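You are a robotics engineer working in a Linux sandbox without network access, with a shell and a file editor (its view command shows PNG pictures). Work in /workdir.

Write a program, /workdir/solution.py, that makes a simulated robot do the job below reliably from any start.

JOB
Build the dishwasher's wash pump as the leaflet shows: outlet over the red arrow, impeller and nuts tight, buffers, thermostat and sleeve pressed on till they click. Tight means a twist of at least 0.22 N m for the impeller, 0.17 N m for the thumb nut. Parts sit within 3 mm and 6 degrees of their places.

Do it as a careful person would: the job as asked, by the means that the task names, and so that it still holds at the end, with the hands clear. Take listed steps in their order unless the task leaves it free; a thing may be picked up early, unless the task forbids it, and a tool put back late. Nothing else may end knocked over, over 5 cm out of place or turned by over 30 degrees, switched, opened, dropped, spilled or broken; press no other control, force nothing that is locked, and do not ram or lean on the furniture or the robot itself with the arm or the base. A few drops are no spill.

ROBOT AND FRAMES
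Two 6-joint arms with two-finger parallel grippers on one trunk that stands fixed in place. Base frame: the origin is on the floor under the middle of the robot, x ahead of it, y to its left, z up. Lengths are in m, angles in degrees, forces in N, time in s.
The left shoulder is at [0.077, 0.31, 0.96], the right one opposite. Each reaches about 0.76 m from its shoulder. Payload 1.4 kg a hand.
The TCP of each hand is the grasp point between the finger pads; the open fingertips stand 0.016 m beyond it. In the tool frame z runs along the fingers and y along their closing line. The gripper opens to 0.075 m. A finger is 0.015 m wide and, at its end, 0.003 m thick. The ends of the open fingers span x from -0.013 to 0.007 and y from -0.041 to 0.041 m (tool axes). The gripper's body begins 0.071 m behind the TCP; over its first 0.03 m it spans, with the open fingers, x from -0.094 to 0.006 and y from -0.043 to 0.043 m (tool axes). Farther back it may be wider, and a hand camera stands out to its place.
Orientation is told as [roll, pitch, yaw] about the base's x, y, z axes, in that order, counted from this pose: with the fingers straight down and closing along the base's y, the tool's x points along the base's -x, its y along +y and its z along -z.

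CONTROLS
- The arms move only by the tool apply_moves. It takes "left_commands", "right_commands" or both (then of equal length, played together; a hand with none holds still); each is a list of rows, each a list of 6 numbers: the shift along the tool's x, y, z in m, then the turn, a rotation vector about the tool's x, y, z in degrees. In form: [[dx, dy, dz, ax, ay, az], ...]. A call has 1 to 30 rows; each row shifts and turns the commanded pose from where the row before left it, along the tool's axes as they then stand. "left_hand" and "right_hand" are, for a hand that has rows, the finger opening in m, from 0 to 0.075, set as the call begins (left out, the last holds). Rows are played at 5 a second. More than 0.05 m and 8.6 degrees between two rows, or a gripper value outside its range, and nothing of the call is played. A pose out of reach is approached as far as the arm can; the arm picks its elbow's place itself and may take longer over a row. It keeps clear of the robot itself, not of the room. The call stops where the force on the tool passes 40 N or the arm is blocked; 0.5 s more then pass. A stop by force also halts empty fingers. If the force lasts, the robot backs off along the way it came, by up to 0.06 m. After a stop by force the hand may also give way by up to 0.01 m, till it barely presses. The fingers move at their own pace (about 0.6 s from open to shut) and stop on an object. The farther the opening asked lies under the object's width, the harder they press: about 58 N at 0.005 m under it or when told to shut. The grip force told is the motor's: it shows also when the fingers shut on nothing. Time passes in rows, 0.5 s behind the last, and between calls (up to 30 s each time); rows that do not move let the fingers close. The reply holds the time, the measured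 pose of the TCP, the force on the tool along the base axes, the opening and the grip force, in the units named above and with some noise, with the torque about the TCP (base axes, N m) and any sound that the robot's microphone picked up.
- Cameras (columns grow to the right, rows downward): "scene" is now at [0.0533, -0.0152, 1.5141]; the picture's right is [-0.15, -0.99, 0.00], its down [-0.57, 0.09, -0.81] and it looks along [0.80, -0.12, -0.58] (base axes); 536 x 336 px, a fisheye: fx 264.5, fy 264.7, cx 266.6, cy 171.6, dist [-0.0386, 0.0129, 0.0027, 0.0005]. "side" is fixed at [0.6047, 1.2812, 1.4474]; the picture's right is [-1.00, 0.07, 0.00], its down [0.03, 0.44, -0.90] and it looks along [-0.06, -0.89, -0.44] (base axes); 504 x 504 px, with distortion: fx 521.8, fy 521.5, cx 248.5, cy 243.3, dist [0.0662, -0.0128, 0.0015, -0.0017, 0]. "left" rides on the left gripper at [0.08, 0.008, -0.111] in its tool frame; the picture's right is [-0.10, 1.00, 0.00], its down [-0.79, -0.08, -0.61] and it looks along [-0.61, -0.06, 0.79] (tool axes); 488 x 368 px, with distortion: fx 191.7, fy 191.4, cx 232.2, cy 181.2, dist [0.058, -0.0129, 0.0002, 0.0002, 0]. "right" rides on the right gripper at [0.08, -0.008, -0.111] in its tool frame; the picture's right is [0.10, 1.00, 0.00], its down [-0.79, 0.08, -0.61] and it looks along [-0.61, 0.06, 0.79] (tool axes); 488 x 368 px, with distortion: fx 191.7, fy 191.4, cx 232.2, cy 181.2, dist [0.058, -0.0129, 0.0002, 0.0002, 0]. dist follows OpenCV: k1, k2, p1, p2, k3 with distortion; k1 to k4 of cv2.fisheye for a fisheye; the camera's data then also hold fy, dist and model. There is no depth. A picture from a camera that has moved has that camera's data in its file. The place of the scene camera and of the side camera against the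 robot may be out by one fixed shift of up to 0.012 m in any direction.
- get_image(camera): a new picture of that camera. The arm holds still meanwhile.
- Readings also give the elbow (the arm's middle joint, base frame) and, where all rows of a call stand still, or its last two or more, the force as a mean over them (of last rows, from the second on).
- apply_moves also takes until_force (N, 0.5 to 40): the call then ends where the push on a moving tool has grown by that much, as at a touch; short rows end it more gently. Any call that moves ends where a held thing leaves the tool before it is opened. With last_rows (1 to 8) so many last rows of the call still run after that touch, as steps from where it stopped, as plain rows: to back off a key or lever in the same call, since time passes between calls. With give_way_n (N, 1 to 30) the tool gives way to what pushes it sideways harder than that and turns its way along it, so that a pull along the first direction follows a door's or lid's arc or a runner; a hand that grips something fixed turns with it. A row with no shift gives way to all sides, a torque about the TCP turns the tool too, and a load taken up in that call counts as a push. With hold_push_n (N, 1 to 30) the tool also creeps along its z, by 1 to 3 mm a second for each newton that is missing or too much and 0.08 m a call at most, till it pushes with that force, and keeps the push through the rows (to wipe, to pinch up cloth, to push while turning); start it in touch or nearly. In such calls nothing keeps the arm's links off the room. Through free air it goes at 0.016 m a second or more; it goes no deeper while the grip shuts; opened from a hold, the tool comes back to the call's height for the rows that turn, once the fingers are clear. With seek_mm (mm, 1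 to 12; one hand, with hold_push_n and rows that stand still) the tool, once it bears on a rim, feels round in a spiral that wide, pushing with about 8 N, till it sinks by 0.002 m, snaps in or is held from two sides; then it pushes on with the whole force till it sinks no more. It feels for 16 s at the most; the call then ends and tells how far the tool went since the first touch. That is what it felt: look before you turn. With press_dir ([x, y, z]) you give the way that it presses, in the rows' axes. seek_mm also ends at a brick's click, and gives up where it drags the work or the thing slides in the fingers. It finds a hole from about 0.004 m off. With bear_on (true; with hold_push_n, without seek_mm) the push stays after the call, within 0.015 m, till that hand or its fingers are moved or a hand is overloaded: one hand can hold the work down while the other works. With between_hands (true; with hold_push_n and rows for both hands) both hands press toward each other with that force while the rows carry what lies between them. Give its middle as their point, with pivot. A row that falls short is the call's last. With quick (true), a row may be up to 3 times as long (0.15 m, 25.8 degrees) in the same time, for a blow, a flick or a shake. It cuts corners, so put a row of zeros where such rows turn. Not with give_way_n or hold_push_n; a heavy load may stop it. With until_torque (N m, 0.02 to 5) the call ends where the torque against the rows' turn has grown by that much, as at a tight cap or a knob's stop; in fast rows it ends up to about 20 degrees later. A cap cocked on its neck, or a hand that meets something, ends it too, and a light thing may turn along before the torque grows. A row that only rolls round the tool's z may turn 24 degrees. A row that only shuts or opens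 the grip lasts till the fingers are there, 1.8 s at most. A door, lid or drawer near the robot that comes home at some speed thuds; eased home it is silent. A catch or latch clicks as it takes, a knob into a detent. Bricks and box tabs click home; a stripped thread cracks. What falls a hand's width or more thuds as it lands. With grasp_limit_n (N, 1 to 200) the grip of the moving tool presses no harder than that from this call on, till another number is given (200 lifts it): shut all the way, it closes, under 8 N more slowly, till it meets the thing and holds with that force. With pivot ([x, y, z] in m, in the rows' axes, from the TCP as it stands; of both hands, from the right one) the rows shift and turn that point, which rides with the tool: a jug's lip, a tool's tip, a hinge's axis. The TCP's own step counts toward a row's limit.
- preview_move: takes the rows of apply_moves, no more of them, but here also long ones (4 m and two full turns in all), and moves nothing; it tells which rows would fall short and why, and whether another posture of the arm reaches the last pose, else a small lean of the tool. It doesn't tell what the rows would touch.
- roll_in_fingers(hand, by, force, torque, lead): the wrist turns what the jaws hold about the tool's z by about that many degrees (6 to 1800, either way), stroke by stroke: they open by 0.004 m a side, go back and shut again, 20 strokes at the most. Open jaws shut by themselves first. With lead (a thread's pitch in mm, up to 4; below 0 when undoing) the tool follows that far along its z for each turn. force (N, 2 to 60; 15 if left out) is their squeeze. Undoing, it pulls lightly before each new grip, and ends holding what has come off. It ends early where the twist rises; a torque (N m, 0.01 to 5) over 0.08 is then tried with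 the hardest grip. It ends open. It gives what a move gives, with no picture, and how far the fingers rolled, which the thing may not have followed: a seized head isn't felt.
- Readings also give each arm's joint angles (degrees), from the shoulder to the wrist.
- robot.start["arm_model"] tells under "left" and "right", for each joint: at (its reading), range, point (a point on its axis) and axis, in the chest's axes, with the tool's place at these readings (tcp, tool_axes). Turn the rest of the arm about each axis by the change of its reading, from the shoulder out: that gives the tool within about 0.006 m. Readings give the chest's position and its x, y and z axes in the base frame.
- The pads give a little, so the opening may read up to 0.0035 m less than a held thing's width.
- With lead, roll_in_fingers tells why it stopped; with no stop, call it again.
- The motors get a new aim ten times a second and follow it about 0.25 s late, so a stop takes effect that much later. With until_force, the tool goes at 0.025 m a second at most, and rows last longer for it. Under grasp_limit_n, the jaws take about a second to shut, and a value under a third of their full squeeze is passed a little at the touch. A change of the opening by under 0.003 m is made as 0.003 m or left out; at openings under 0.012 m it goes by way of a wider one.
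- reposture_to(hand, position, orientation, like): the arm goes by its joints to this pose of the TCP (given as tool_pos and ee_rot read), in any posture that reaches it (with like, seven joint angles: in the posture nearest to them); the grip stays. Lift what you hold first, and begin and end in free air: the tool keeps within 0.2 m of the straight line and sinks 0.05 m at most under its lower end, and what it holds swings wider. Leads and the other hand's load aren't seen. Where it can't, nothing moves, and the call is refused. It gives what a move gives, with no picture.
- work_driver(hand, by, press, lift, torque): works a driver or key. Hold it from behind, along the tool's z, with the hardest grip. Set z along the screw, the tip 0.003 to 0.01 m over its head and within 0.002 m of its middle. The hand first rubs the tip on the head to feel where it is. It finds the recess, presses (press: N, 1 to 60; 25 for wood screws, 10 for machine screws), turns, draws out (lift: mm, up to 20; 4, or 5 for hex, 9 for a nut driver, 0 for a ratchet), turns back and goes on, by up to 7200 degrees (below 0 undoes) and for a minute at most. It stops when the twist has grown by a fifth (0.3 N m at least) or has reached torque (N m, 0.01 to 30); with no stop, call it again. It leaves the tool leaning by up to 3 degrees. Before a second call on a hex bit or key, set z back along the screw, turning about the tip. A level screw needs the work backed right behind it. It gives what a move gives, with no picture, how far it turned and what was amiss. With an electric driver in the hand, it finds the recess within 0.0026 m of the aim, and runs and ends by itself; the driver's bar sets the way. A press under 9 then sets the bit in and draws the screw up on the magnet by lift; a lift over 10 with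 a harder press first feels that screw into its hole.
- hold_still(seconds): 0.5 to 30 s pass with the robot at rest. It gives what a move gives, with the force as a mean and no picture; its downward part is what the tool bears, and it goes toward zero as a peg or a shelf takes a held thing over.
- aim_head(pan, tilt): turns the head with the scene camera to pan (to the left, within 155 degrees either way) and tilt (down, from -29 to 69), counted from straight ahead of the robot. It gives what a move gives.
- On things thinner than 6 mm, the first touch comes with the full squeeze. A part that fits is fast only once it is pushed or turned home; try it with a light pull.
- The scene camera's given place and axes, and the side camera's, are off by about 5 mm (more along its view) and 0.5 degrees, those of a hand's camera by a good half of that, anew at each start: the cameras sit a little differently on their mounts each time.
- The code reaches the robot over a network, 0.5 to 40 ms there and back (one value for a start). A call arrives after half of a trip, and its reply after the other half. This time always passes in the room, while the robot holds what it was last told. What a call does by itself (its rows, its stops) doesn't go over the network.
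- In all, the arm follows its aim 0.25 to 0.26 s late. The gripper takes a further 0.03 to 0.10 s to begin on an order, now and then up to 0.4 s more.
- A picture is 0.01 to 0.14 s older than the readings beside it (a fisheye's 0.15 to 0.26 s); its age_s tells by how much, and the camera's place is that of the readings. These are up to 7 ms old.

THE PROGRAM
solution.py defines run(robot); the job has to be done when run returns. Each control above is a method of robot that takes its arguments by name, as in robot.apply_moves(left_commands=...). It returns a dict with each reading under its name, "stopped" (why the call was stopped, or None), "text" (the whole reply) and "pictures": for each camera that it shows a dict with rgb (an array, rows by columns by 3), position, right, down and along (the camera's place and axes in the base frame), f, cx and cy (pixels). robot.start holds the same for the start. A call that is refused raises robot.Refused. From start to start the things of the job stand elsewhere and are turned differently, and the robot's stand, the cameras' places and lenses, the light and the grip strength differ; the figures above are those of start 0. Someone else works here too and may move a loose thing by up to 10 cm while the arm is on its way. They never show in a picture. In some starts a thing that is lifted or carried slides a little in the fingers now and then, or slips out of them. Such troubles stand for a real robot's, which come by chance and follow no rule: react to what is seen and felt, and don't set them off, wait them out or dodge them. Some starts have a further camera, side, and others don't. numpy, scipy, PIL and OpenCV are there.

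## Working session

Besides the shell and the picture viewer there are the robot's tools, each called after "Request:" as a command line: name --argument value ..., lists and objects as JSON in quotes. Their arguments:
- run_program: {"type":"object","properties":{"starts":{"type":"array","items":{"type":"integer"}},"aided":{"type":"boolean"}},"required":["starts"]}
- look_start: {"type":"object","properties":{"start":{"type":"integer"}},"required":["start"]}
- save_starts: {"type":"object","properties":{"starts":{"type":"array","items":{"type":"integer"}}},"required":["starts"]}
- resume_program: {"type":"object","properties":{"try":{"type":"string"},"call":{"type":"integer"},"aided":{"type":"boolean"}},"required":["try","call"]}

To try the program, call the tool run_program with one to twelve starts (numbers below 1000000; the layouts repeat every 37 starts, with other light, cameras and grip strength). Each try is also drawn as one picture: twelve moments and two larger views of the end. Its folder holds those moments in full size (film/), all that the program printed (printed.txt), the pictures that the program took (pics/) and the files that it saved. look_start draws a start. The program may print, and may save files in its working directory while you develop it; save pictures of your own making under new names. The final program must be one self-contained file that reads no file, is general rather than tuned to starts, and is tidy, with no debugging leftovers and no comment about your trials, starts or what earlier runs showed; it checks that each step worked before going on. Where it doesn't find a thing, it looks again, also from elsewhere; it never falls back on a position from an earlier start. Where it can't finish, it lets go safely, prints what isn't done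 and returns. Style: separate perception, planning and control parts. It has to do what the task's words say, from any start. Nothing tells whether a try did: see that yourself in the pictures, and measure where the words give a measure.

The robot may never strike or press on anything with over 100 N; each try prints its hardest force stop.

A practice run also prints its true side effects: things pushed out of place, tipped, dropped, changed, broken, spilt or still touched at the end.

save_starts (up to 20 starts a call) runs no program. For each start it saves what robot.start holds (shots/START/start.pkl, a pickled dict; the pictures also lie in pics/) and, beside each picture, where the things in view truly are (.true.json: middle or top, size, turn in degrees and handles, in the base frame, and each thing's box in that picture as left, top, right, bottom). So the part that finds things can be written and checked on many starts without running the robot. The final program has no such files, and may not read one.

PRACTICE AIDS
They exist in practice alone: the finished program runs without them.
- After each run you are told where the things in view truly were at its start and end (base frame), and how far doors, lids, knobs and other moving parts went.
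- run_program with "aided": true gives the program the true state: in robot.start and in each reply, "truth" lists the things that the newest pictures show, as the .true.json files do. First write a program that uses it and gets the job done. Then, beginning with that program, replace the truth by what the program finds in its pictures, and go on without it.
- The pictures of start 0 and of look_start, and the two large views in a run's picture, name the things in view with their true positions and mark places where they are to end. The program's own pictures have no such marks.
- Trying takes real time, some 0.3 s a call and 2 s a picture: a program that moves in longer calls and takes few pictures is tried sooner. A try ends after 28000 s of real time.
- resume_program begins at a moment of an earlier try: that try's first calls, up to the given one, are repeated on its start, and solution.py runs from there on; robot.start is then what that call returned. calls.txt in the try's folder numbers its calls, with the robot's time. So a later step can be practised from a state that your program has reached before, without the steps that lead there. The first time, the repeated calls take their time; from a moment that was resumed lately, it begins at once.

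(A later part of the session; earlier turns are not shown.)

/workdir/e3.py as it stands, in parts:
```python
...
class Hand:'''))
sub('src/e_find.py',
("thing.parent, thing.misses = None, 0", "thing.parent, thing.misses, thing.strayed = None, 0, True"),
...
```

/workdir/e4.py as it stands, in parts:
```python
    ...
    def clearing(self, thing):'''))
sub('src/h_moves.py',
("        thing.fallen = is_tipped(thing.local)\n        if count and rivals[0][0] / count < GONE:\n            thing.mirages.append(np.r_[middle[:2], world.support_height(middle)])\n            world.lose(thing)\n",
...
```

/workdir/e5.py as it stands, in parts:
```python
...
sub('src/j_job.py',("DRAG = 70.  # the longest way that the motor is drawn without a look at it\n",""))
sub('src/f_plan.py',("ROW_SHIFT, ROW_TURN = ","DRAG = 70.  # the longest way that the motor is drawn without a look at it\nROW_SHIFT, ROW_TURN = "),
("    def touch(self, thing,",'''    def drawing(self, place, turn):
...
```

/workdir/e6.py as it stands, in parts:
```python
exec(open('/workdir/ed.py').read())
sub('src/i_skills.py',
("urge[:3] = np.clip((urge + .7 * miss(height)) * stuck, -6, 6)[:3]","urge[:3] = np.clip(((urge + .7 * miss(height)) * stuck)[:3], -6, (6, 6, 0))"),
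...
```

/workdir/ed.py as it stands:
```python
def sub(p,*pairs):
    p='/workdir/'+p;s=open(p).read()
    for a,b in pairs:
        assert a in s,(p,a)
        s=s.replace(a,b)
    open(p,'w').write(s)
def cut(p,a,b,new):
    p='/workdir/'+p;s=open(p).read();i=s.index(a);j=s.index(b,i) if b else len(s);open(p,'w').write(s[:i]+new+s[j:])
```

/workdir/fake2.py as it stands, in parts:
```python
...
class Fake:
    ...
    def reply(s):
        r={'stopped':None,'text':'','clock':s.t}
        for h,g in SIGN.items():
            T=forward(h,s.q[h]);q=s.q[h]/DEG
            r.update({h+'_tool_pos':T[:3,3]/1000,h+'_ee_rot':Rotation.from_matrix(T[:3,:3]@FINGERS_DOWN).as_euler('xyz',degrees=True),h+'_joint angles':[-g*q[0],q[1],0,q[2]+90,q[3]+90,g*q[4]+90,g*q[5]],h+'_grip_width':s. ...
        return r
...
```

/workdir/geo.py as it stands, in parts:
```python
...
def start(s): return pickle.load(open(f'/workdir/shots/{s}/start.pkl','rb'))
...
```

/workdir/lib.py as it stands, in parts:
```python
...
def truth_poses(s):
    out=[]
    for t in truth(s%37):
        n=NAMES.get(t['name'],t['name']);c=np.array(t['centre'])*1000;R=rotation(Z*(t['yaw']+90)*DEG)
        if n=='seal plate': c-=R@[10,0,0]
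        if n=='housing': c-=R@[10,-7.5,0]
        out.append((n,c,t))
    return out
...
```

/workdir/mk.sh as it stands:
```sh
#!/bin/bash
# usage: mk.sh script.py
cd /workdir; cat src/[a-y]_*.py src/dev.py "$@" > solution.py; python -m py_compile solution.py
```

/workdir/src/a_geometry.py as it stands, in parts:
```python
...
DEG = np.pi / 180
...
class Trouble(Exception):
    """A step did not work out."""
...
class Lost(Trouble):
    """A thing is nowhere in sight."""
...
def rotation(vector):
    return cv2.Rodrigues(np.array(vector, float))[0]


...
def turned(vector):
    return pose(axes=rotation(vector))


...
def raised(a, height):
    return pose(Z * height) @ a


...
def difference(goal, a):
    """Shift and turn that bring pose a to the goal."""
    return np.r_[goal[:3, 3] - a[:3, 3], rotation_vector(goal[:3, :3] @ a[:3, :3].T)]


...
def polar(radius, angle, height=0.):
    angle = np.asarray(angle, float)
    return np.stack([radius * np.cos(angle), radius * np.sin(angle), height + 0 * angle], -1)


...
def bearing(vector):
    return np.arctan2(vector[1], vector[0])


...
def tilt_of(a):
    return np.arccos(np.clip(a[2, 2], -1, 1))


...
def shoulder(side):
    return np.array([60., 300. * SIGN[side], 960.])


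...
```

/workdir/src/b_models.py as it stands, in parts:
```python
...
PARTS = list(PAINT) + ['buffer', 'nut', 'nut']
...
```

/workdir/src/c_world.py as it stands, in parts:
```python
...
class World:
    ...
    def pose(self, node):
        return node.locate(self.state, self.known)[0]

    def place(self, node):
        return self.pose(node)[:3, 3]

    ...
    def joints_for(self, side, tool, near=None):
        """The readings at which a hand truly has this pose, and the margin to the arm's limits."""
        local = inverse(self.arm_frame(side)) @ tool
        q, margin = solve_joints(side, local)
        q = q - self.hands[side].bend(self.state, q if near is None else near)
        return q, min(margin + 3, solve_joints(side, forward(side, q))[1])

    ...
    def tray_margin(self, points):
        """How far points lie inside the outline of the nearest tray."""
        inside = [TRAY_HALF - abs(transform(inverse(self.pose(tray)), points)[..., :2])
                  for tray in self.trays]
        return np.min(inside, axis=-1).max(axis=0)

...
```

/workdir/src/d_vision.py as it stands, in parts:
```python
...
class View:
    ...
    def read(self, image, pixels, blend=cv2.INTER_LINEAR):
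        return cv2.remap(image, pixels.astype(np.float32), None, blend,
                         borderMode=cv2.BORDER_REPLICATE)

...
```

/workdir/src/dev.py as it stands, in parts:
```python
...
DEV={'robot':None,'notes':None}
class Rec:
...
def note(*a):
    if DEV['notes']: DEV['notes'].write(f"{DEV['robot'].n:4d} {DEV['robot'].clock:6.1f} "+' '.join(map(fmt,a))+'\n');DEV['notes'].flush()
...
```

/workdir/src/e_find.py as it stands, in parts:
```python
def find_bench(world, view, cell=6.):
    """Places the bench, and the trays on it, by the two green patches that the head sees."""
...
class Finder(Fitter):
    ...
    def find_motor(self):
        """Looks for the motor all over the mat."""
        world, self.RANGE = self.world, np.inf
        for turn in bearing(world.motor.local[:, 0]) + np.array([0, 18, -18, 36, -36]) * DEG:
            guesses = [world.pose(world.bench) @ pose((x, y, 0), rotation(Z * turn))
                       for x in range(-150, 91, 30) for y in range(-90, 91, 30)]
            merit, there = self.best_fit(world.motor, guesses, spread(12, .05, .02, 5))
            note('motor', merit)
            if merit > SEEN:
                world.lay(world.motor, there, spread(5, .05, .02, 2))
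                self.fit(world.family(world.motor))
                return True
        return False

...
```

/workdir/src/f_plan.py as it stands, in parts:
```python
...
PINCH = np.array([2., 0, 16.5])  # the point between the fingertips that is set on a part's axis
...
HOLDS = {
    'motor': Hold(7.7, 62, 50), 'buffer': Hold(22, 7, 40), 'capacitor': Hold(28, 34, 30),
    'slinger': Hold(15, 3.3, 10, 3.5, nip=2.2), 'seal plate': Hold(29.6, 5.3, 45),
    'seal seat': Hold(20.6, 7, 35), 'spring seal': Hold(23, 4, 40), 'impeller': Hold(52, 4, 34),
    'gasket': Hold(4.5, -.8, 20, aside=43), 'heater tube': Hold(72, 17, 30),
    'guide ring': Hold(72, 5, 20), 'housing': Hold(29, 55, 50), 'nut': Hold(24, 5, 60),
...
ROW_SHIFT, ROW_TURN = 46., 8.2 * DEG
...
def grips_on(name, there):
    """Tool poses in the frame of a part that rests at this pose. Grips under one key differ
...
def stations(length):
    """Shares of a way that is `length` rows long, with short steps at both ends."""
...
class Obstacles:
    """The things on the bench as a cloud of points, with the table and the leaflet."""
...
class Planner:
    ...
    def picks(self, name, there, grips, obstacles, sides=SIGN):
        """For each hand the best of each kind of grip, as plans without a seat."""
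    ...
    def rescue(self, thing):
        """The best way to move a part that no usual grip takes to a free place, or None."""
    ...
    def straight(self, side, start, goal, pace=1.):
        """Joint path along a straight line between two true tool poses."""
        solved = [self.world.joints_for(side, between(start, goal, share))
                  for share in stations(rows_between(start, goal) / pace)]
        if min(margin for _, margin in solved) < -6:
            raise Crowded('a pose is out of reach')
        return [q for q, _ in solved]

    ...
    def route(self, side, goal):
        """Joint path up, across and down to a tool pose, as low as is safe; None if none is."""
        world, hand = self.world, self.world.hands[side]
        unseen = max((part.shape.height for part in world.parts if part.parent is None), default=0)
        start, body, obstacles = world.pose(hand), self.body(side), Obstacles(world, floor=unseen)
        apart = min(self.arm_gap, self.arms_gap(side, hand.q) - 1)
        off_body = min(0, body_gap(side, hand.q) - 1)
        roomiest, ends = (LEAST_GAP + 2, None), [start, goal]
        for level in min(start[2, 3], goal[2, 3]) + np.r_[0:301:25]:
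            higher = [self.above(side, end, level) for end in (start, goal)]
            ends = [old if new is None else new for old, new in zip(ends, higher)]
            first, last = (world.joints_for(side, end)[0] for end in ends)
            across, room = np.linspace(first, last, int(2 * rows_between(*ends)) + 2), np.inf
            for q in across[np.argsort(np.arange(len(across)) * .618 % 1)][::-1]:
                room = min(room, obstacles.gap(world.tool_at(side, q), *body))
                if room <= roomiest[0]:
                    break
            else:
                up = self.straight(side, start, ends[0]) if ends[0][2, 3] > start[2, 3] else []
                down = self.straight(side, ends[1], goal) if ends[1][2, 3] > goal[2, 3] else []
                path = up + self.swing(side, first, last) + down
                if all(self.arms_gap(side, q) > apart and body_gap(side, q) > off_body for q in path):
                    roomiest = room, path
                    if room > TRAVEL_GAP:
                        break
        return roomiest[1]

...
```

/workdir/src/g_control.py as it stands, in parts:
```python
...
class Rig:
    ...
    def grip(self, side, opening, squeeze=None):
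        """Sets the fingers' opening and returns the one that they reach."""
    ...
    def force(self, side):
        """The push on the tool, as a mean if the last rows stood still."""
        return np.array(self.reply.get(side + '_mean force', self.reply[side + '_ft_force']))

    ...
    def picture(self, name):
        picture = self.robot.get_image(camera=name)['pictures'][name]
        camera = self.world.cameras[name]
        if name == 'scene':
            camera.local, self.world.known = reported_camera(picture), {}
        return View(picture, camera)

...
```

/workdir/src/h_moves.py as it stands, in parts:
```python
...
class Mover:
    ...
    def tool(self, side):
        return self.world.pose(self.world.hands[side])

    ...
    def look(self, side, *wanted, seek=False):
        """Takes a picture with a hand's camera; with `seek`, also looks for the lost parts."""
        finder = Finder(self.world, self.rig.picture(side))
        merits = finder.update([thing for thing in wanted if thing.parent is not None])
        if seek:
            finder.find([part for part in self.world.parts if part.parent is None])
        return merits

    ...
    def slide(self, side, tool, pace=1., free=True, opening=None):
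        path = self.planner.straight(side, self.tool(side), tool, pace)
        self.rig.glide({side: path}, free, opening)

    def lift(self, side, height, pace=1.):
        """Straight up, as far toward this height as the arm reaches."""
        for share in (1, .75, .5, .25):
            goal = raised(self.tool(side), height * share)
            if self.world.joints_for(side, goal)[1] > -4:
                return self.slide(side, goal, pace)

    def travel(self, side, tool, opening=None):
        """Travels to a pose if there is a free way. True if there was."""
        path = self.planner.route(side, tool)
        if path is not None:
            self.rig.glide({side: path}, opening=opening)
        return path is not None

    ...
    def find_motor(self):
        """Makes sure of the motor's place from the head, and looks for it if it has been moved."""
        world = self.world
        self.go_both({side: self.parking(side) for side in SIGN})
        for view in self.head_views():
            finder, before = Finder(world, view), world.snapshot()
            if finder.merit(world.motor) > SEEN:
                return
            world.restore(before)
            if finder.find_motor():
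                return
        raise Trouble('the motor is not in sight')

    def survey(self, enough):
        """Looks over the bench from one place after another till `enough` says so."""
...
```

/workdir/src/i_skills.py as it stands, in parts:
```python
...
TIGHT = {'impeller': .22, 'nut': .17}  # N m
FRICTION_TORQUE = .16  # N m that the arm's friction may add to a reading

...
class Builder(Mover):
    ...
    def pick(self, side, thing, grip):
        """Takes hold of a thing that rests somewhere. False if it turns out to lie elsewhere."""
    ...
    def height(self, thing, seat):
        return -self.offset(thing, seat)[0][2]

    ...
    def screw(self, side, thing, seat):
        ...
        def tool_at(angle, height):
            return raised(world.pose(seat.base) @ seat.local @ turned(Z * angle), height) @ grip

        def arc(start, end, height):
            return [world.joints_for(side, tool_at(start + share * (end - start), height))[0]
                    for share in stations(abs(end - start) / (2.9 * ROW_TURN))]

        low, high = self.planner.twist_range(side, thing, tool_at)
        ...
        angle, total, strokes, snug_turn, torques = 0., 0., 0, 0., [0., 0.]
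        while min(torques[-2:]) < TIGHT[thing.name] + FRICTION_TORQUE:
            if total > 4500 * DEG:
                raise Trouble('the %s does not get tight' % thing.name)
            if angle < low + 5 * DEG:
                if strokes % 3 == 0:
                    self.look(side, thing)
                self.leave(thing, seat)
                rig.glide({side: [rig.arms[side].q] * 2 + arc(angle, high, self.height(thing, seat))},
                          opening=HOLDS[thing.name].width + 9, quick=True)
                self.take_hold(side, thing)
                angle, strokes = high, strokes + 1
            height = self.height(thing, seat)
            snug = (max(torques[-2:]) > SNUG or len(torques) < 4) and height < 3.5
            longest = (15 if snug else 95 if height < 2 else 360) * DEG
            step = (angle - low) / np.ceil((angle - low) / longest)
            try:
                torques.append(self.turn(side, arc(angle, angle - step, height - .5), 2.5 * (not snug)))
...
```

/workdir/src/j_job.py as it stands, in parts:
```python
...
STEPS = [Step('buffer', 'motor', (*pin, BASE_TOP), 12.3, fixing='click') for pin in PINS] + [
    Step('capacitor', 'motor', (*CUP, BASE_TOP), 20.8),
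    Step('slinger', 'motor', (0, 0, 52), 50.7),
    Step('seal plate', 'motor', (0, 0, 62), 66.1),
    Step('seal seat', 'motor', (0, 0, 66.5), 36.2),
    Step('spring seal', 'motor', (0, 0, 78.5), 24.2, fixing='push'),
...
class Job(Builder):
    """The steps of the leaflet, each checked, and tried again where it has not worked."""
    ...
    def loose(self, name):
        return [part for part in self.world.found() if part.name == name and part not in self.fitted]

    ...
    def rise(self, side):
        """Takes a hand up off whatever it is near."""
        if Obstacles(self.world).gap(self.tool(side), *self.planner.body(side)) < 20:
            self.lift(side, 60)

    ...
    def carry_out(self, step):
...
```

```bash
cd /workdir; export OMP_NUM_THREADS=1 OPENBLAS_NUM_THREADS=1; python - <<'EOF'
exec(open('/workdir/ed.py').read())
cut('src/h_moves.py','    def lift(self','    def travel(','''    def lift(self, side, height, pace=1.):
        """Straight up toward this height. At the end of the arm's reach the hand leans, or stops short."""
        tips = self.tool(side) @ pose(PINCH)
        across = polar(DEG, bearing(tips[:3, 3] - shoulder(side)) - 90 * DEG)
        for share, lean in itertools.product((1, .75, .5, .25), (0, 3, -3, 7, -7, 12)):
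            goal = pose(tips[:3, 3] + Z * height * share, rotation(across * lean) @ tips[:3, :3]) @ pose(-PINCH)
            if self.world.joints_for(side, goal)[1] > -4:
                return self.slide(side, goal, pace)

''')
sub('src/f_plan.py',("if min(margin for _, margin in solved) < -6:","if min(margin for _, margin in solved) < min(-6, self.world.joints_for(side, start)[1] - 2):"),
("""                up = self.straight(side, start, ends[0]) if ends[0][2, 3] > start[2, 3] else []
                down = self.straight(side, ends[1], goal) if ends[1][2, 3] > goal[2, 3] else []
""","""                try:
                    up = self.straight(side, start, ends[0]) if ends[0][2, 3] > start[2, 3] else []
                    down = self.straight(side, ends[1], goal) if ends[1][2, 3] > goal[2, 3] else []
                except Crowded:
                    continue
"""))
sub('src/e_find.py',("np.array([0, 18, -18, 36, -36]) * DEG","np.array([0, 18, -18, 36, -36, 54, -54, 72, -72, 90, -90]) * DEG"))
sub('src/h_moves.py',("raise Trouble('the motor is not in sight')","raise Lost('the motor is not in sight')"))
sub('src/i_skills.py',("""        def arc(start, end, height):
            return [world.joints_for(side, tool_at(start + share * (end - start), height))[0]
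                    for share in stations(abs(end - start) / (2.9 * ROW_TURN))]
""","""        def arc(start, end, height, hop=0.):
            shares = stations(abs(end - start) / (2.9 * ROW_TURN))
            heights = height + hop * np.sqrt(abs(np.sin(np.pi * shares)))
            return [world.joints_for(side, tool_at(*stop))[0] for stop in zip(start + shares * (end - start), heights)]
"""),
("""arc(angle, high, self.height(thing, seat))},
                          opening=HOLDS[thing.name].width + 9, quick=True)""","""arc(angle, high, self.height(thing, seat), HOP)},
                          opening=HOLDS[thing.name].width + 9, quick=True, until_torque=SNAGGED)"""),
("FRICTION_TORQUE = ","""HOP = 5.  # height by which the open fingers rise on their way back for the next stroke
SNAGGED = .45  # N m that tell that they have caught on something all the same
FRICTION_TORQUE = """))
EOF
cat > an15.py <<'EOF'
from lib import *
for s,n in ((5,'slinger'),(21,'seal seat'),(22,'nut')):
    for name,c,t in truth_poses(s):
        if name==n or name=='motor': print(s,name,c,{k:v for k,v in t.items() if k in('foot_top_z','tilt','size','yaw')})
EOF
python an15.py; sed -n 136,158p src/b_models.py; ls runs | tail -32 | head -20; for r in runs/02[123]_start{5,21,22}; do echo $r; grep -E "plan|lifted|gripped|examined|Error|Trouble|at grip" -A0 $r/notes.txt | cut -c1-160; done 2>/dev/null
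```

```text
5 motor [520.  20. 804.] {'size': [0.22, 0.16, 0.128], 'yaw': -90.0, 'tilt': 0, 'foot_top_z': [0.74, 0.868]}
5 slinger [355. 364. 749.] {'size': [0.024, 0.024, 0.009], 'yaw': 0.0, 'tilt': 2, 'foot_top_z': [0.745, 0.754]}
21 motor [470. -30. 804.] {'size': [0.22, 0.16, 0.128], 'yaw': -90.0, 'tilt': 0, 'foot_top_z': [0.74, 0.868]}
21 seal seat [305. 275. 751.] {'size': [0.021, 0.021, 0.012], 'yaw': -46.0, 'tilt': 0, 'foot_top_z': [0.745, 0.757]}
22 motor [523. 108. 804.] {'size': [0.22, 0.16, 0.128], 'yaw': -91.0, 'tilt': 0, 'foot_top_z': [0.74, 0.868]}
22 nut [ 395. -100.  751.] {'size': [0.025, 0.025, 0.014], 'yaw': -90.0, 'tilt': 0, 'foot_top_z': [0.744, 0.758]}
22 nut [ 395. -160.  751.] {'size': [0.025, 0.025, 0.014], 'yaw': -90.0, 'tilt': 0, 'foot_top_z': [0.744, 0.758]}
22 nut [ 355. -152.  753.] {'size': [0.025, 0.025, 0.014], 'yaw': -91.0, 'tilt': 7, 'foot_top_z': [0.744, 0.762]}

TABLE_HEIGHT = 740.
TRAY_FLOOR, TRAY_RIM = 4., 10.7
TRAYS = {'left tray': (-6.5, 290.5, 0), 'right tray': (-6.5, -291., 0)}  # in the bench's frame
TRAY_HALF = (157.5, 129.)
TRAY_OUTLINE = slab_outline(TRAY_HALF, 0, TRAY_RIM, 12)
TRAY_RIDGES = [line for inset in (0, 2, 4)
               for line in slab_outline(np.subtract(TRAY_HALF, inset), TRAY_RIM - 3, TRAY_RIM + .5, 0)]
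HOLDER = (-45.5, 31.)  # the thermostat's stand on the right tray
TABLE_FRONT, TABLE_SIDE = -205., 570.
LEAFLET_FOOT, LEAFLET_SIDE, LEAFLET_TOP = 165., 340., 280.

STUDS = [tuple(p[:2]) for p in polar(56., np.array([0, 120, 240]) * DEG)]
PINS = [(-52., -85.7), (-52., 85.7)]
CUP, SOCKET = (40.2, 81.9), (-34., 0.)
ARROW = [(46.5, -56.7, 8.3), (53.3, -91.8, 8.3), (26.5, -68.3, 8.3)]
BASE_HALF, BASE_TOP = (80., 110.), 8.3
OUTLET = pose(Z * 29, rotation(Z * -60.5 * DEG) @ rotation(Y * 90 * DEG))

SHAPES = {
    'left tray': Shape([Tube(0, 20, TRAY_FLOOR, 12, '', 94.5, -72.5)], TRAY_OUTLINE, 1, ridges=TRAY_RIDGES),
    'right tray': Shape([Tube(4, 7, TRAY_FLOOR, 14, '', *HOLDER)], TRAY_OUTLINE, 1, ridges=TRAY_RIDGES),
    'motor': Shape(
017_start47
017_start51
017_start53
017_start57
017_start59
017_start60
017_start68
017_start70
018_start0
018_start15
018_start3
018_start9
019_start22
019_start57
020_start22
021_start22
022_start22
023_start21
023_start31
023_start5
runs/023_start5
  25   48.1 examined buffer None 
--
    plan=max(job.planner.picks(nut.name,w.pose(nut),grips_on(nut.name,w.pose(nut)),Obstacles(w,[nut])),key=lambda p:p.score,default=None) or job.planner.rescue(
--
AttributeError: 'NoneType' object has no attribute 'side'
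runs/023_start21
  13   29.2 examined seal seat [[  0.02   0.     1.  ]
--
  13   29.2 plan seal seat left 15.00 [ 0.97  0.26 -0.02] False
--
  21   40.7 at grip seal seat [1.37 0.22 0.65] [-0.19  0.38  0.25] [-1.2 -0.4  2. ]
  22   42.2 gripped seal seat 19.00 31.90
  23   43.2 lifted [ 1.6 -0.9 -5.7] [ 1.08  0.42 10.74  0.11 -0.11  0.04] 19.00
--
  25   44.5 lifted [ 2.2  0.  -6.2] [-1.95  2.34 33.03  0.44  0.69  0.88] 19.00
runs/021_start22
   9   11.9 plan right 8.00 [-0.96  0.27 -0.01]
--
  17   30.1 at grip nut [ 0.76 -0.13  0.4 ] [-1.01  0.35  2.4 ]
  18   31.3 gripped nut 23.20 57.90
--
    raise (Slipped if 'left the tool' in reply['stopped'] else Trouble)(reply['stopped'])
runs/022_start22
   9   11.9 plan right 8.00 [-0.96  0.27 -0.03]
--
  17   29.9 at grip nut [ 0.9  -0.18 -0.47] [ 0.16 -0.15  1.28]
  18   31.0 gripped nut 23.40 58.20
--
  43   64.2 lifted [-0.1  0.4 -7.2] [0.07, 0.08, 0.02] [-6.06 -1.82 23.29 -0.98  1.34  0.75] 23.00
```

```bash
cd /workdir; cat > x11.py <<'EOF'

def run(robot):
    robot=Rec(robot);job=Job(robot);w=DEV['world']=job.world;rig=job.rig;s=int(os.getcwd().split('start')[-1])%37
    try:
        job.find_bench()
        if s not in (5,21,22):
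            job.survey(lambda:job.loose('nut'));_t=job.turn
            def turn(*a):
                if robot.clock>150: raise RuntimeError('enough')
                return _t(*a)
            job.turn=turn;job.carry_out(STEPS[12]);return
        name={5:'slinger',21:'seal seat',22:'nut'}[s]
        job.survey(lambda:len(job.loose(name))==PARTS.count(name))
        nut=min(job.loose(name),key=lambda t:abs(w.tray_margin(w.place(t))))
        note(nut.name,w.place(nut),w.tray_margin(w.place(nut)),tilt_of(nut.local)/DEG)
        for k in range(3):
            plan=max(job.planner.picks(nut.name,w.pose(nut),grips_on(nut.name,w.pose(nut)),Obstacles(w,[nut])),key=lambda p:p.score,default=None) or job.planner.rescue(nut);side=plan.side
            note('plan',nut.name,side,tilt_of(-plan.grip)/DEG,(w.pose(nut)@plan.grip)[:3,1],plan.seat is not None)
            if job.pick(side,nut,plan.grip): break
            job.rise(side)
        start=job.tool(side);foot=w.place(nut)
        def test(tag):
            job.slide(side,raised(start,22),free=False);rig.grip(side,0,None) if not HOLDS[name].nip else None
            note('lifted',tag,rig.force(side),rig.reply[side+'_torque'],difference(job.tool(side),start)/np.repeat([1,DEG],3),w.hands[side].opening,rig.reply.get('heard'));job.look(side,nut)
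            free=rig.force(side)[2]>-3.5
            job.slide(side,raised(start,3),free=False)
            return free
        test('plain')
        rig.grip(side,0,200 if s!=5 else 25)
        def about(axis,a,h):
            p=foot+Z*6;return raised(pose(p)@turned(axis*a*DEG)@pose(-p)@start,h)
        for tag,axis,A in (('twist',Z,35),('rock y',Y,20),('rock x',X,20),('twist',Z,60),('rock y',Y,35)):
            for a in (A,-A,A,-A,0):
                try: job.slide(side,about(axis,a,6),free=False)
                except Trouble as e: note('TROUBLE',e)
                note(tag,a,rig.force(side),rig.reply[side+'_torque'],difference(job.tool(side),start)/np.repeat([1,DEG],3),w.hands[side].opening,rig.reply.get('heard'))
                if a==-A: rig.picture(side)
            test(tag)
    except Exception: note(traceback.format_exc())
    note('END',time.time()-robot.t,time.process_time())
EOF
./mk.sh x11.py
```

```text
(no output)
```

Request:
run_program --starts '[5,21,0]'

```text
start 5: the program ran to its end; ended at 45 s after 27 calls; force stops 0; side effects: wp tray a is still touched; picture: runs/025_start5/film.png
truly, at the start (base frame, m): wash motor middle [0.52, 0.02, 0.804], turned -90.0 degrees; slinger ring middle [0.355, 0.364, 0.749], turned 0.0 degrees; seal plate middle [0.598, 0.365, 0.751], turned -90.0 degrees; seal seat middle [0.395, 0.35, 0.75], turned -90.0 degrees; spring seal middle [0.395, 0.298, 0.751], turned -90.0 degrees; housing gasket middle [0.608, 0.238, 0.754], turned -90.0 degrees; heater tube middle [0.473, 0.38, 0.758], turned -90.0 degrees; guide ring middle [0.488, 0.275, 0.754], turned -90.0 degrees; pump housing middle [0.598, -0.228, 0.781], turned -90.0 degrees; clamp ring middle [0.538, -0.355, 0.75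], turned -90.0 degrees; motor capacitor middle [0.468, -0.182, 0.774], turned -90.0 degrees; impeller middle [0.408, 0.23, 0.753], turned -90.0 degrees; thumb nut middle [0.395, -0.2, 0.751], turned -90.0 degrees; thumb nut middle [0.34, -0.22, 0.747], turned -84.0 degrees; thumb nut middle [0.395, -0.32, 0.751], turned -90.0 degrees; thermostat middle [0.443, -0.242, 0.751], turned -37.0 degrees
truly, at the end (base frame, m): wash motor middle [0.52, 0.02, 0.804], turned -90.0 degrees; slinger ring middle [0.355, 0.364, 0.749], turned 0.0 degrees; seal plate middle [0.598, 0.365, 0.751], turned -90.0 degrees; seal seat middle [0.395, 0.35, 0.75], turned -90.0 degrees; spring seal middle [0.395, 0.298, 0.751], turned -90.0 degrees; housing gasket middle [0.608, 0.238, 0.754], turned -90.0 degrees; heater tube middle [0.473, 0.38, 0.758], turned -90.0 degrees; guide ring middle [0.488, 0.275, 0.754], turned -90.0 degrees; pump housing middle [0.598, -0.228, 0.781], turned -90.0 degrees; clamp ring middle [0.538, -0.355, 0.75], turned -90.0 degrees; motor capacitor middle [0.468, -0.182, 0.774], turned -90.0 degrees; impeller middle [0.408, 0.23, 0.752], turned -90.0 degrees; thumb nut middle [0.395, -0.2, 0.751], turned -90.0 degrees; thumb nut middle [0.34, -0.22, 0.747], turned -84.0 degrees; thumb nut middle [0.395, -0.32, 0.751], turned -90.0 degrees; thermostat middle [0.443, -0.242, 0.751], turned -37.0 degrees

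start 21: the program ran to its end; ended at 37 s after 19 calls; force stops 0; side effects: none; picture: runs/025_start21/film.png
truly, at the start (base frame, m): wash motor middle [0.47, -0.03, 0.804], turned -90.0 degrees; slinger ring middle [0.345, 0.35, 0.748], turned -90.0 degrees; seal plate middle [0.548, 0.315, 0.751], turned -90.0 degrees; seal seat middle [0.305, 0.275, 0.751], turned -46.0 degrees; spring seal middle [0.345, 0.248, 0.751], turned -90.0 degrees; housing gasket middle [0.558, 0.188, 0.754], turned -90.0 degrees; heater tube middle [0.423, 0.33, 0.758], turned -90.0 degrees; guide ring middle [0.438, 0.225, 0.754], turned -90.0 degrees; pump housing middle [0.548, -0.278, 0.781], turned -90.0 degrees; clamp ring middle [0.488, -0.405, 0.75], turned -90.0 degrees; motor capacitor middle [0.418, -0.232, 0.774], turned -90.0 degrees; impeller middle [0.358, 0.18, 0.752], turned -90.0 degrees; thumb nut middle [0.345, -0.25, 0.751], turned -90.0 degrees; thumb nut middle [0.319, -0.295, 0.751], turned 140.0 degrees; thumb nut middle [0.29, -0.366, 0.747], turned 165.0 degrees; thermostat middle [0.288, -0.436, 0.747], turned 30.0 degrees
truly, at the end (base frame, m): wash motor middle [0.47, -0.03, 0.804], turned -90.0 degrees; slinger ring middle [0.347, 0.357, 0.749], turned -91.0 degrees; seal plate middle [0.548, 0.317, 0.751], turned -91.0 degrees; seal seat middle [0.304, 0.284, 0.751], turned -47.0 degrees; spring seal middle [0.344, 0.254, 0.751], turned -91.0 degrees; housing gasket middle [0.555, 0.19, 0.754], turned -91.0 degrees; heater tube middle [0.424, 0.336, 0.758], turned -92.0 degrees; guide ring middle [0.436, 0.23, 0.754], turned -92.0 degrees; pump housing middle [0.548, -0.278, 0.781], turned -90.0 degrees; clamp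 ring middle [0.488, -0.405, 0.75], turned -90.0 degrees; motor capacitor middle [0.418, -0.232, 0.774], turned -90.0 degrees; impeller middle [0.356, 0.186, 0.753], turned -91.0 degrees; thumb nut middle [0.345, -0.25, 0.751], turned -90.0 degrees; thumb nut middle [0.319, -0.295, 0.751], turned 140.0 degrees; thumb nut middle [0.29, -0.366, 0.747], turned 165.0 degrees; thermostat middle [0.288, -0.436, 0.747], turned 30.0 degrees

start 0: the program ran to its end; ended at 155 s after 90 calls; force stops 0; side effects: wp nut0 is still touched; picture: runs/025_start0/film.png
truly, at the start (base frame, m): wash motor middle [0.52, 0.07, 0.804], turned -90.0 degrees; slinger ring middle [0.49, 0.539, 0.745], turned -135.0 degrees; seal plate middle [0.598, 0.415, 0.751], turned -90.0 degrees; seal seat middle [0.395, 0.4, 0.75], turned -90.0 degrees; spring seal middle [0.395, 0.348, 0.751], turned -90.0 degrees; housing gasket middle [0.608, 0.288, 0.754], turned -90.0 degrees; heater tube middle [0.473, 0.43, 0.758], turned -90.0 degrees; guide ring middle [0.488, 0.325, 0.754], turned -90.0 degrees; pump housing middle [0.598, -0.178, 0.781], turned -90.0 degrees; clamp ring middle [0.538, -0.305, 0.75], turned -90.0 degrees; motor capacitor middle [0.468, -0.132, 0.774], turned -90.0 degrees; impeller middle [0.408, 0.28, 0.752], turned -90.0 degrees; thumb nut middle [0.395, -0.15, 0.751], turned -90.0 degrees; thumb nut middle [0.383, -0.331, 0.751], turned 83.0 degrees; thumb nut middle [0.411, -0.42, 0.747], turned -179.0 degrees; thermostat middle [0.39, -0.2, 0.751], turned 92.0 degrees
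truly, at the end (base frame, m): wash motor middle [0.52, 0.07, 0.804], turned -90.0 degrees; slinger ring middle [0.49, 0.539, 0.745], turned -135.0 degrees; seal plate middle [0.598, 0.415, 0.751], turned -90.0 degrees; seal seat middle [0.395, 0.4, 0.75], turned -90.0 degrees; spring seal middle [0.395, 0.348, 0.751], turned -90.0 degrees; housing gasket middle [0.608, 0.288, 0.754], turned -90.0 degrees; heater tube middle [0.473, 0.43, 0.758], turned -90.0 degrees; guide ring middle [0.488, 0.325, 0.754], turned -90.0 degrees; pump housing middle [0.598, -0.178, 0.781], turned -90.0 degrees; clamp ring middle [0.538, -0.305, 0.75], turned -90.0 degrees; motor capacitor middle [0.468, -0.132, 0.774], turned -90.0 degrees; impeller middle [0.408, 0.28, 0.752], turned -90.0 degrees; thumb nut middle [0.576, 0.07, 0.867], turned 153.0 degrees; thumb nut middle [0.383, -0.331, 0.751], turned 83.0 degrees; thumb nut middle [0.411, -0.42, 0.747], turned -179.0 degrees; thermostat middle [0.392, -0.2, 0.751], turned -1.0 degrees
```

```bash
cd /workdir; cut -c1-190 runs/025_start0/notes.txt | tail -80
```

```text
  31   53.6 look left {nut:0.64}
  32   53.6 refit nut 0.55 0.63 [-0.86 -0.02  0.33 -0.11 -4.2  -0.01]
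  32   53.6 look right {nut:0.63}
  33   54.9 creep [-0.91 -0.1  -1.46] dq [ 0.81  0.49 -1.47  1.72 -2.85 -0.93] miss [-0.08 -0.21  0.97 -0.78  0.35 -0.18] [-0.89  1.08 -2.21]
  33   54.9 steer 12.30 h 10.18 [ 0.81 -1.54] [-0.33  1.1   0.01] [-6.4  4.  -0.2]
  34   55.6 creep [ 0.81 -1.54  1.12] dq [ 0.    0.52 -1.32  0.99 -0.29  0.  ] miss [ 0.06 -0.15  0.52 -0.25  0.09  0.02] [-0.72  1.34 -1.23]
  34   55.6 steer 12.30 h 10.01 [ 0.74 -1.38] [-0.33  0.74  0.  ] [-4.5  2.4 -1.4]
  35   56.3 creep [ 0.74 -1.38  1.29] dq [ 0.    0.   -0.27  0.   -0.31 -0.23] miss [ 0.07  0.37 -0.4   0.47 -0.1   0.01] [-0.45  0.65 -1.9 ]
  35   56.3 steer 12.30 h 9.34 [ 0.47 -0.7 ] [-0.25  0.36  0.  ] [-7.1  4.9 -1.9]
  36   57.0 creep [ 0.47 -0.7   1.96] dq [ 0.    0.   -0.44  0.33 -0.12  0.  ] miss [ 0.03 -0.02  0.24 -0.01  0.07  0.01] [-0.7   1.   -1.17]
  36   57.0 steer 12.30 h 10.13 [ 0.71 -1.01] [-0.25  0.25  0.  ] [-2.2  1.2 -0.4]
  37   58.0 creep [ 0.71 -1.01 -2.5 ] dq [ 0.    0.45 -0.28  0.    0.    0.83] miss [-0.06  0.07 -0.47  0.33  0.   -0.04] [ 0.4  -0.87  1.64]
  37   58.0 steer 7.63 h 9.19 [-0.35  0.71] [ 0.08  0.28 -0.  ] [0.2 0.8 2.1]
  38   58.9 creep [-0.35  0.71 -4.06] dq [ 0.    0.52 -0.14  0.    0.   -0.67] miss [ 0.16  0.04 -0.42  0.15 -0.09  0.17] [1.67 0.29 1.83]
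  38   58.9 steer 5.13 h 6.89 [-1.69 -0.26] [-0.17  0.02 -0.  ] [-3.8  1.9 -0.2]
  38   58.9 THREADED nut
  39   59.8 creep [-1.69 -0.26 -8.  ] dq [ 0.    0.82  0.    0.   -0.33  0.  ] miss [-0.04 -0.5  -0.1  -0.02  0.41 -0.1 ] [1.57 0.24 5.63]
  39   59.8 steer -1.11 h 4.49 [-1.57 -0.24] [-0.4  -0.14 -0.  ] [-1.9 -0.2  2.6]
  40   60.8 creep [-1.57 -0.24 -7.29] dq [ 0.    0.75  0.    0.   -0.31  0.  ] miss [-0.06 -0.72  0.01  0.02  0.3   0.01] [ 1.14 -0.22  6.89]
  40   60.8 steer -2.80 h 4.09 [-1.14  0.22] [-0.42 -0.21 -0.  ] [-2.4  1.2  3.5]
  40   60.8 down 4.09
  40   60.8 range -100.00 10.00 lean 38.59
  41   63.0 turn 100.00 h 3.70 tq [-0.1, -0.16, 0.09] lag [-0.67  0.02 -0.31] w 23.80 58.20 
  42   63.0 look left {nut:0.53}
  44   67.2 gripped nut 23.10 57.70
  45   69.6 turn 210.00 h 4.83 tq [-0.17, 0.07, 0.07] lag [-0.56  4.22 -0.36] w 23.10 57.90 
  47   73.4 gripped nut 23.80 57.70
  48   75.9 turn 320.00 h 5.71 tq [-0.09, 0.16, 0.02] lag [-0.14  3.35 -0.57] w 23.80 57.90 
  50   79.5 gripped nut 23.80 57.90
  51   81.8 turn 430.00 h 6.81 tq [-0.08, -0.19, 0.03] lag [-0.04  2.83 -0.48] w 23.80 58.30 
  52   81.8 look left {nut:0.49}
  54   86.0 gripped nut 23.10 57.50
  55   88.3 turn 540.00 h 5.42 tq [-0.12, -0.09, 0.06] lag [-0.67  0.53 -0.28] w 23.10 58.20 
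  57   92.1 gripped nut 23.80 58.10
  58   94.5 turn 650.00 h 5.54 tq [-0.04, -0.06, 0.11] lag [-0.6   1.65 -0.34] w 23.80 57.70 
  60   98.3 gripped nut 23.80 57.80
  61  100.7 turn 760.00 h 6.49 tq [-0.05, -0.07, 0.1] lag [-0.98  0.55 -0.33] w 23.80 58.30 
  62  100.7 look left {nut:0.55}
  64  104.8 gripped nut 23.10 57.90
  65  107.1 turn 870.00 h 3.71 tq [-0.07, 0.21, 0.08] lag [-0.79  1.1  -0.78] w 23.10 58.10 
  67  111.0 gripped nut 23.80 57.70
  68  113.3 turn 980.00 h 4.66 tq [-0.06, -0.1, 0.1] lag [-1.09  2.16 -0.13] w 23.80 58.20 
  70  117.1 gripped nut 23.40 57.70
  71  119.5 turn 1090.00 h 4.79 tq [-0.09, 0.07, 0.04] lag [-0.48  2.33 -0.28] w 23.40 58.10 
  72  119.5 look left {nut:0.57}
  74  123.4 gripped nut 23.10 58.10
  75  125.7 turn 1200.00 h 3.97 tq [-0.14, 0.0, 0.05] lag [-0.87  1.14 -0.55] w 23.10 58.60 
  77  129.6 gripped nut 23.80 58.20
  78  131.9 turn 1310.00 h 4.21 tq [-0.15, 0.43, 0.05] lag [-0.38  1.22 -0.73] w 23.80 57.70 
  80  135.8 gripped nut 23.40 58.10
  81  138.1 turn 1420.00 h 5.25 tq [-0.15, 0.17, 0.05] lag [-0.53  1.15 -0.52] w 23.40 58.60 
  82  138.1 refit nut 0.55 0.66 [ 0.23 -0.03 -0.49 -0.04  3.89  0.02]
  82  138.1 look left {nut:0.66}
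  84  142.1 gripped nut 23.10 58.00
  85  144.6 turn 1530.00 h 3.47 tq [-0.1, -0.08, 0.03] lag [-0.33  2.19  0.09] w 23.10 57.80 
  87  148.7 gripped nut 23.80 58.10
  88  151.0 turn 1640.00 h 3.90 tq [-0.06, 0.41, 0.01] lag [-0.39  1.27 -0.73] w 23.80 57.60 
  90  155.0 gripped nut 23.40 58.60
  90  155.0 Traceback (most recent call last):
  File "solution.py", line 3179, in run
    job.turn=turn;job.carry_out(STEPS[12]);return
                  ~~~~~~~~~~~~~^^^^^^^^^^^
  File "solution.py", line 3069, in carry_out
    side, thing = self.attempt(step, seat, count)
                  ~~~~~~~~~~~~^^^^^^^^^^^^^^^^^^^
  File "solution.py", line 3046, in attempt
    self.drive_home(side, thing, self.deliver(side, thing, seat), step.fixing, 0)
    ~~~~~~~~~~~~~~~^^^^^^^^^^^^^^^^^^^^^^^^^^^^^^^^^^^^^^^^^^^^^^^^^^^^^^^^^^^^^^
  File "solution.py", line 3010, in drive_home
    self.screw(side, thing, seat)
    ~~~~~~~~~~^^^^^^^^^^^^^^^^^^^
  File "solution.py", line 2718, in screw
    torques.append(self.turn(side, arc(angle, angle - step, height - .5), 2.5 * (not snug)))
                   ~~~~~~~~~^^^^^^^^^^^^^^^^^^^^^^^^^^^^^^^^^^^^^^^^^^^^^^^^^^^^^^^^^^^^^^^
  File "solution.py", line 3177, in turn
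    if robot.clock>150: raise RuntimeError('enough')
                        ^^^^^^^^^^^^^^^^^^^^^^^^^^^^
RuntimeError: enough

  90  155.0 END 220.95 24.10
```

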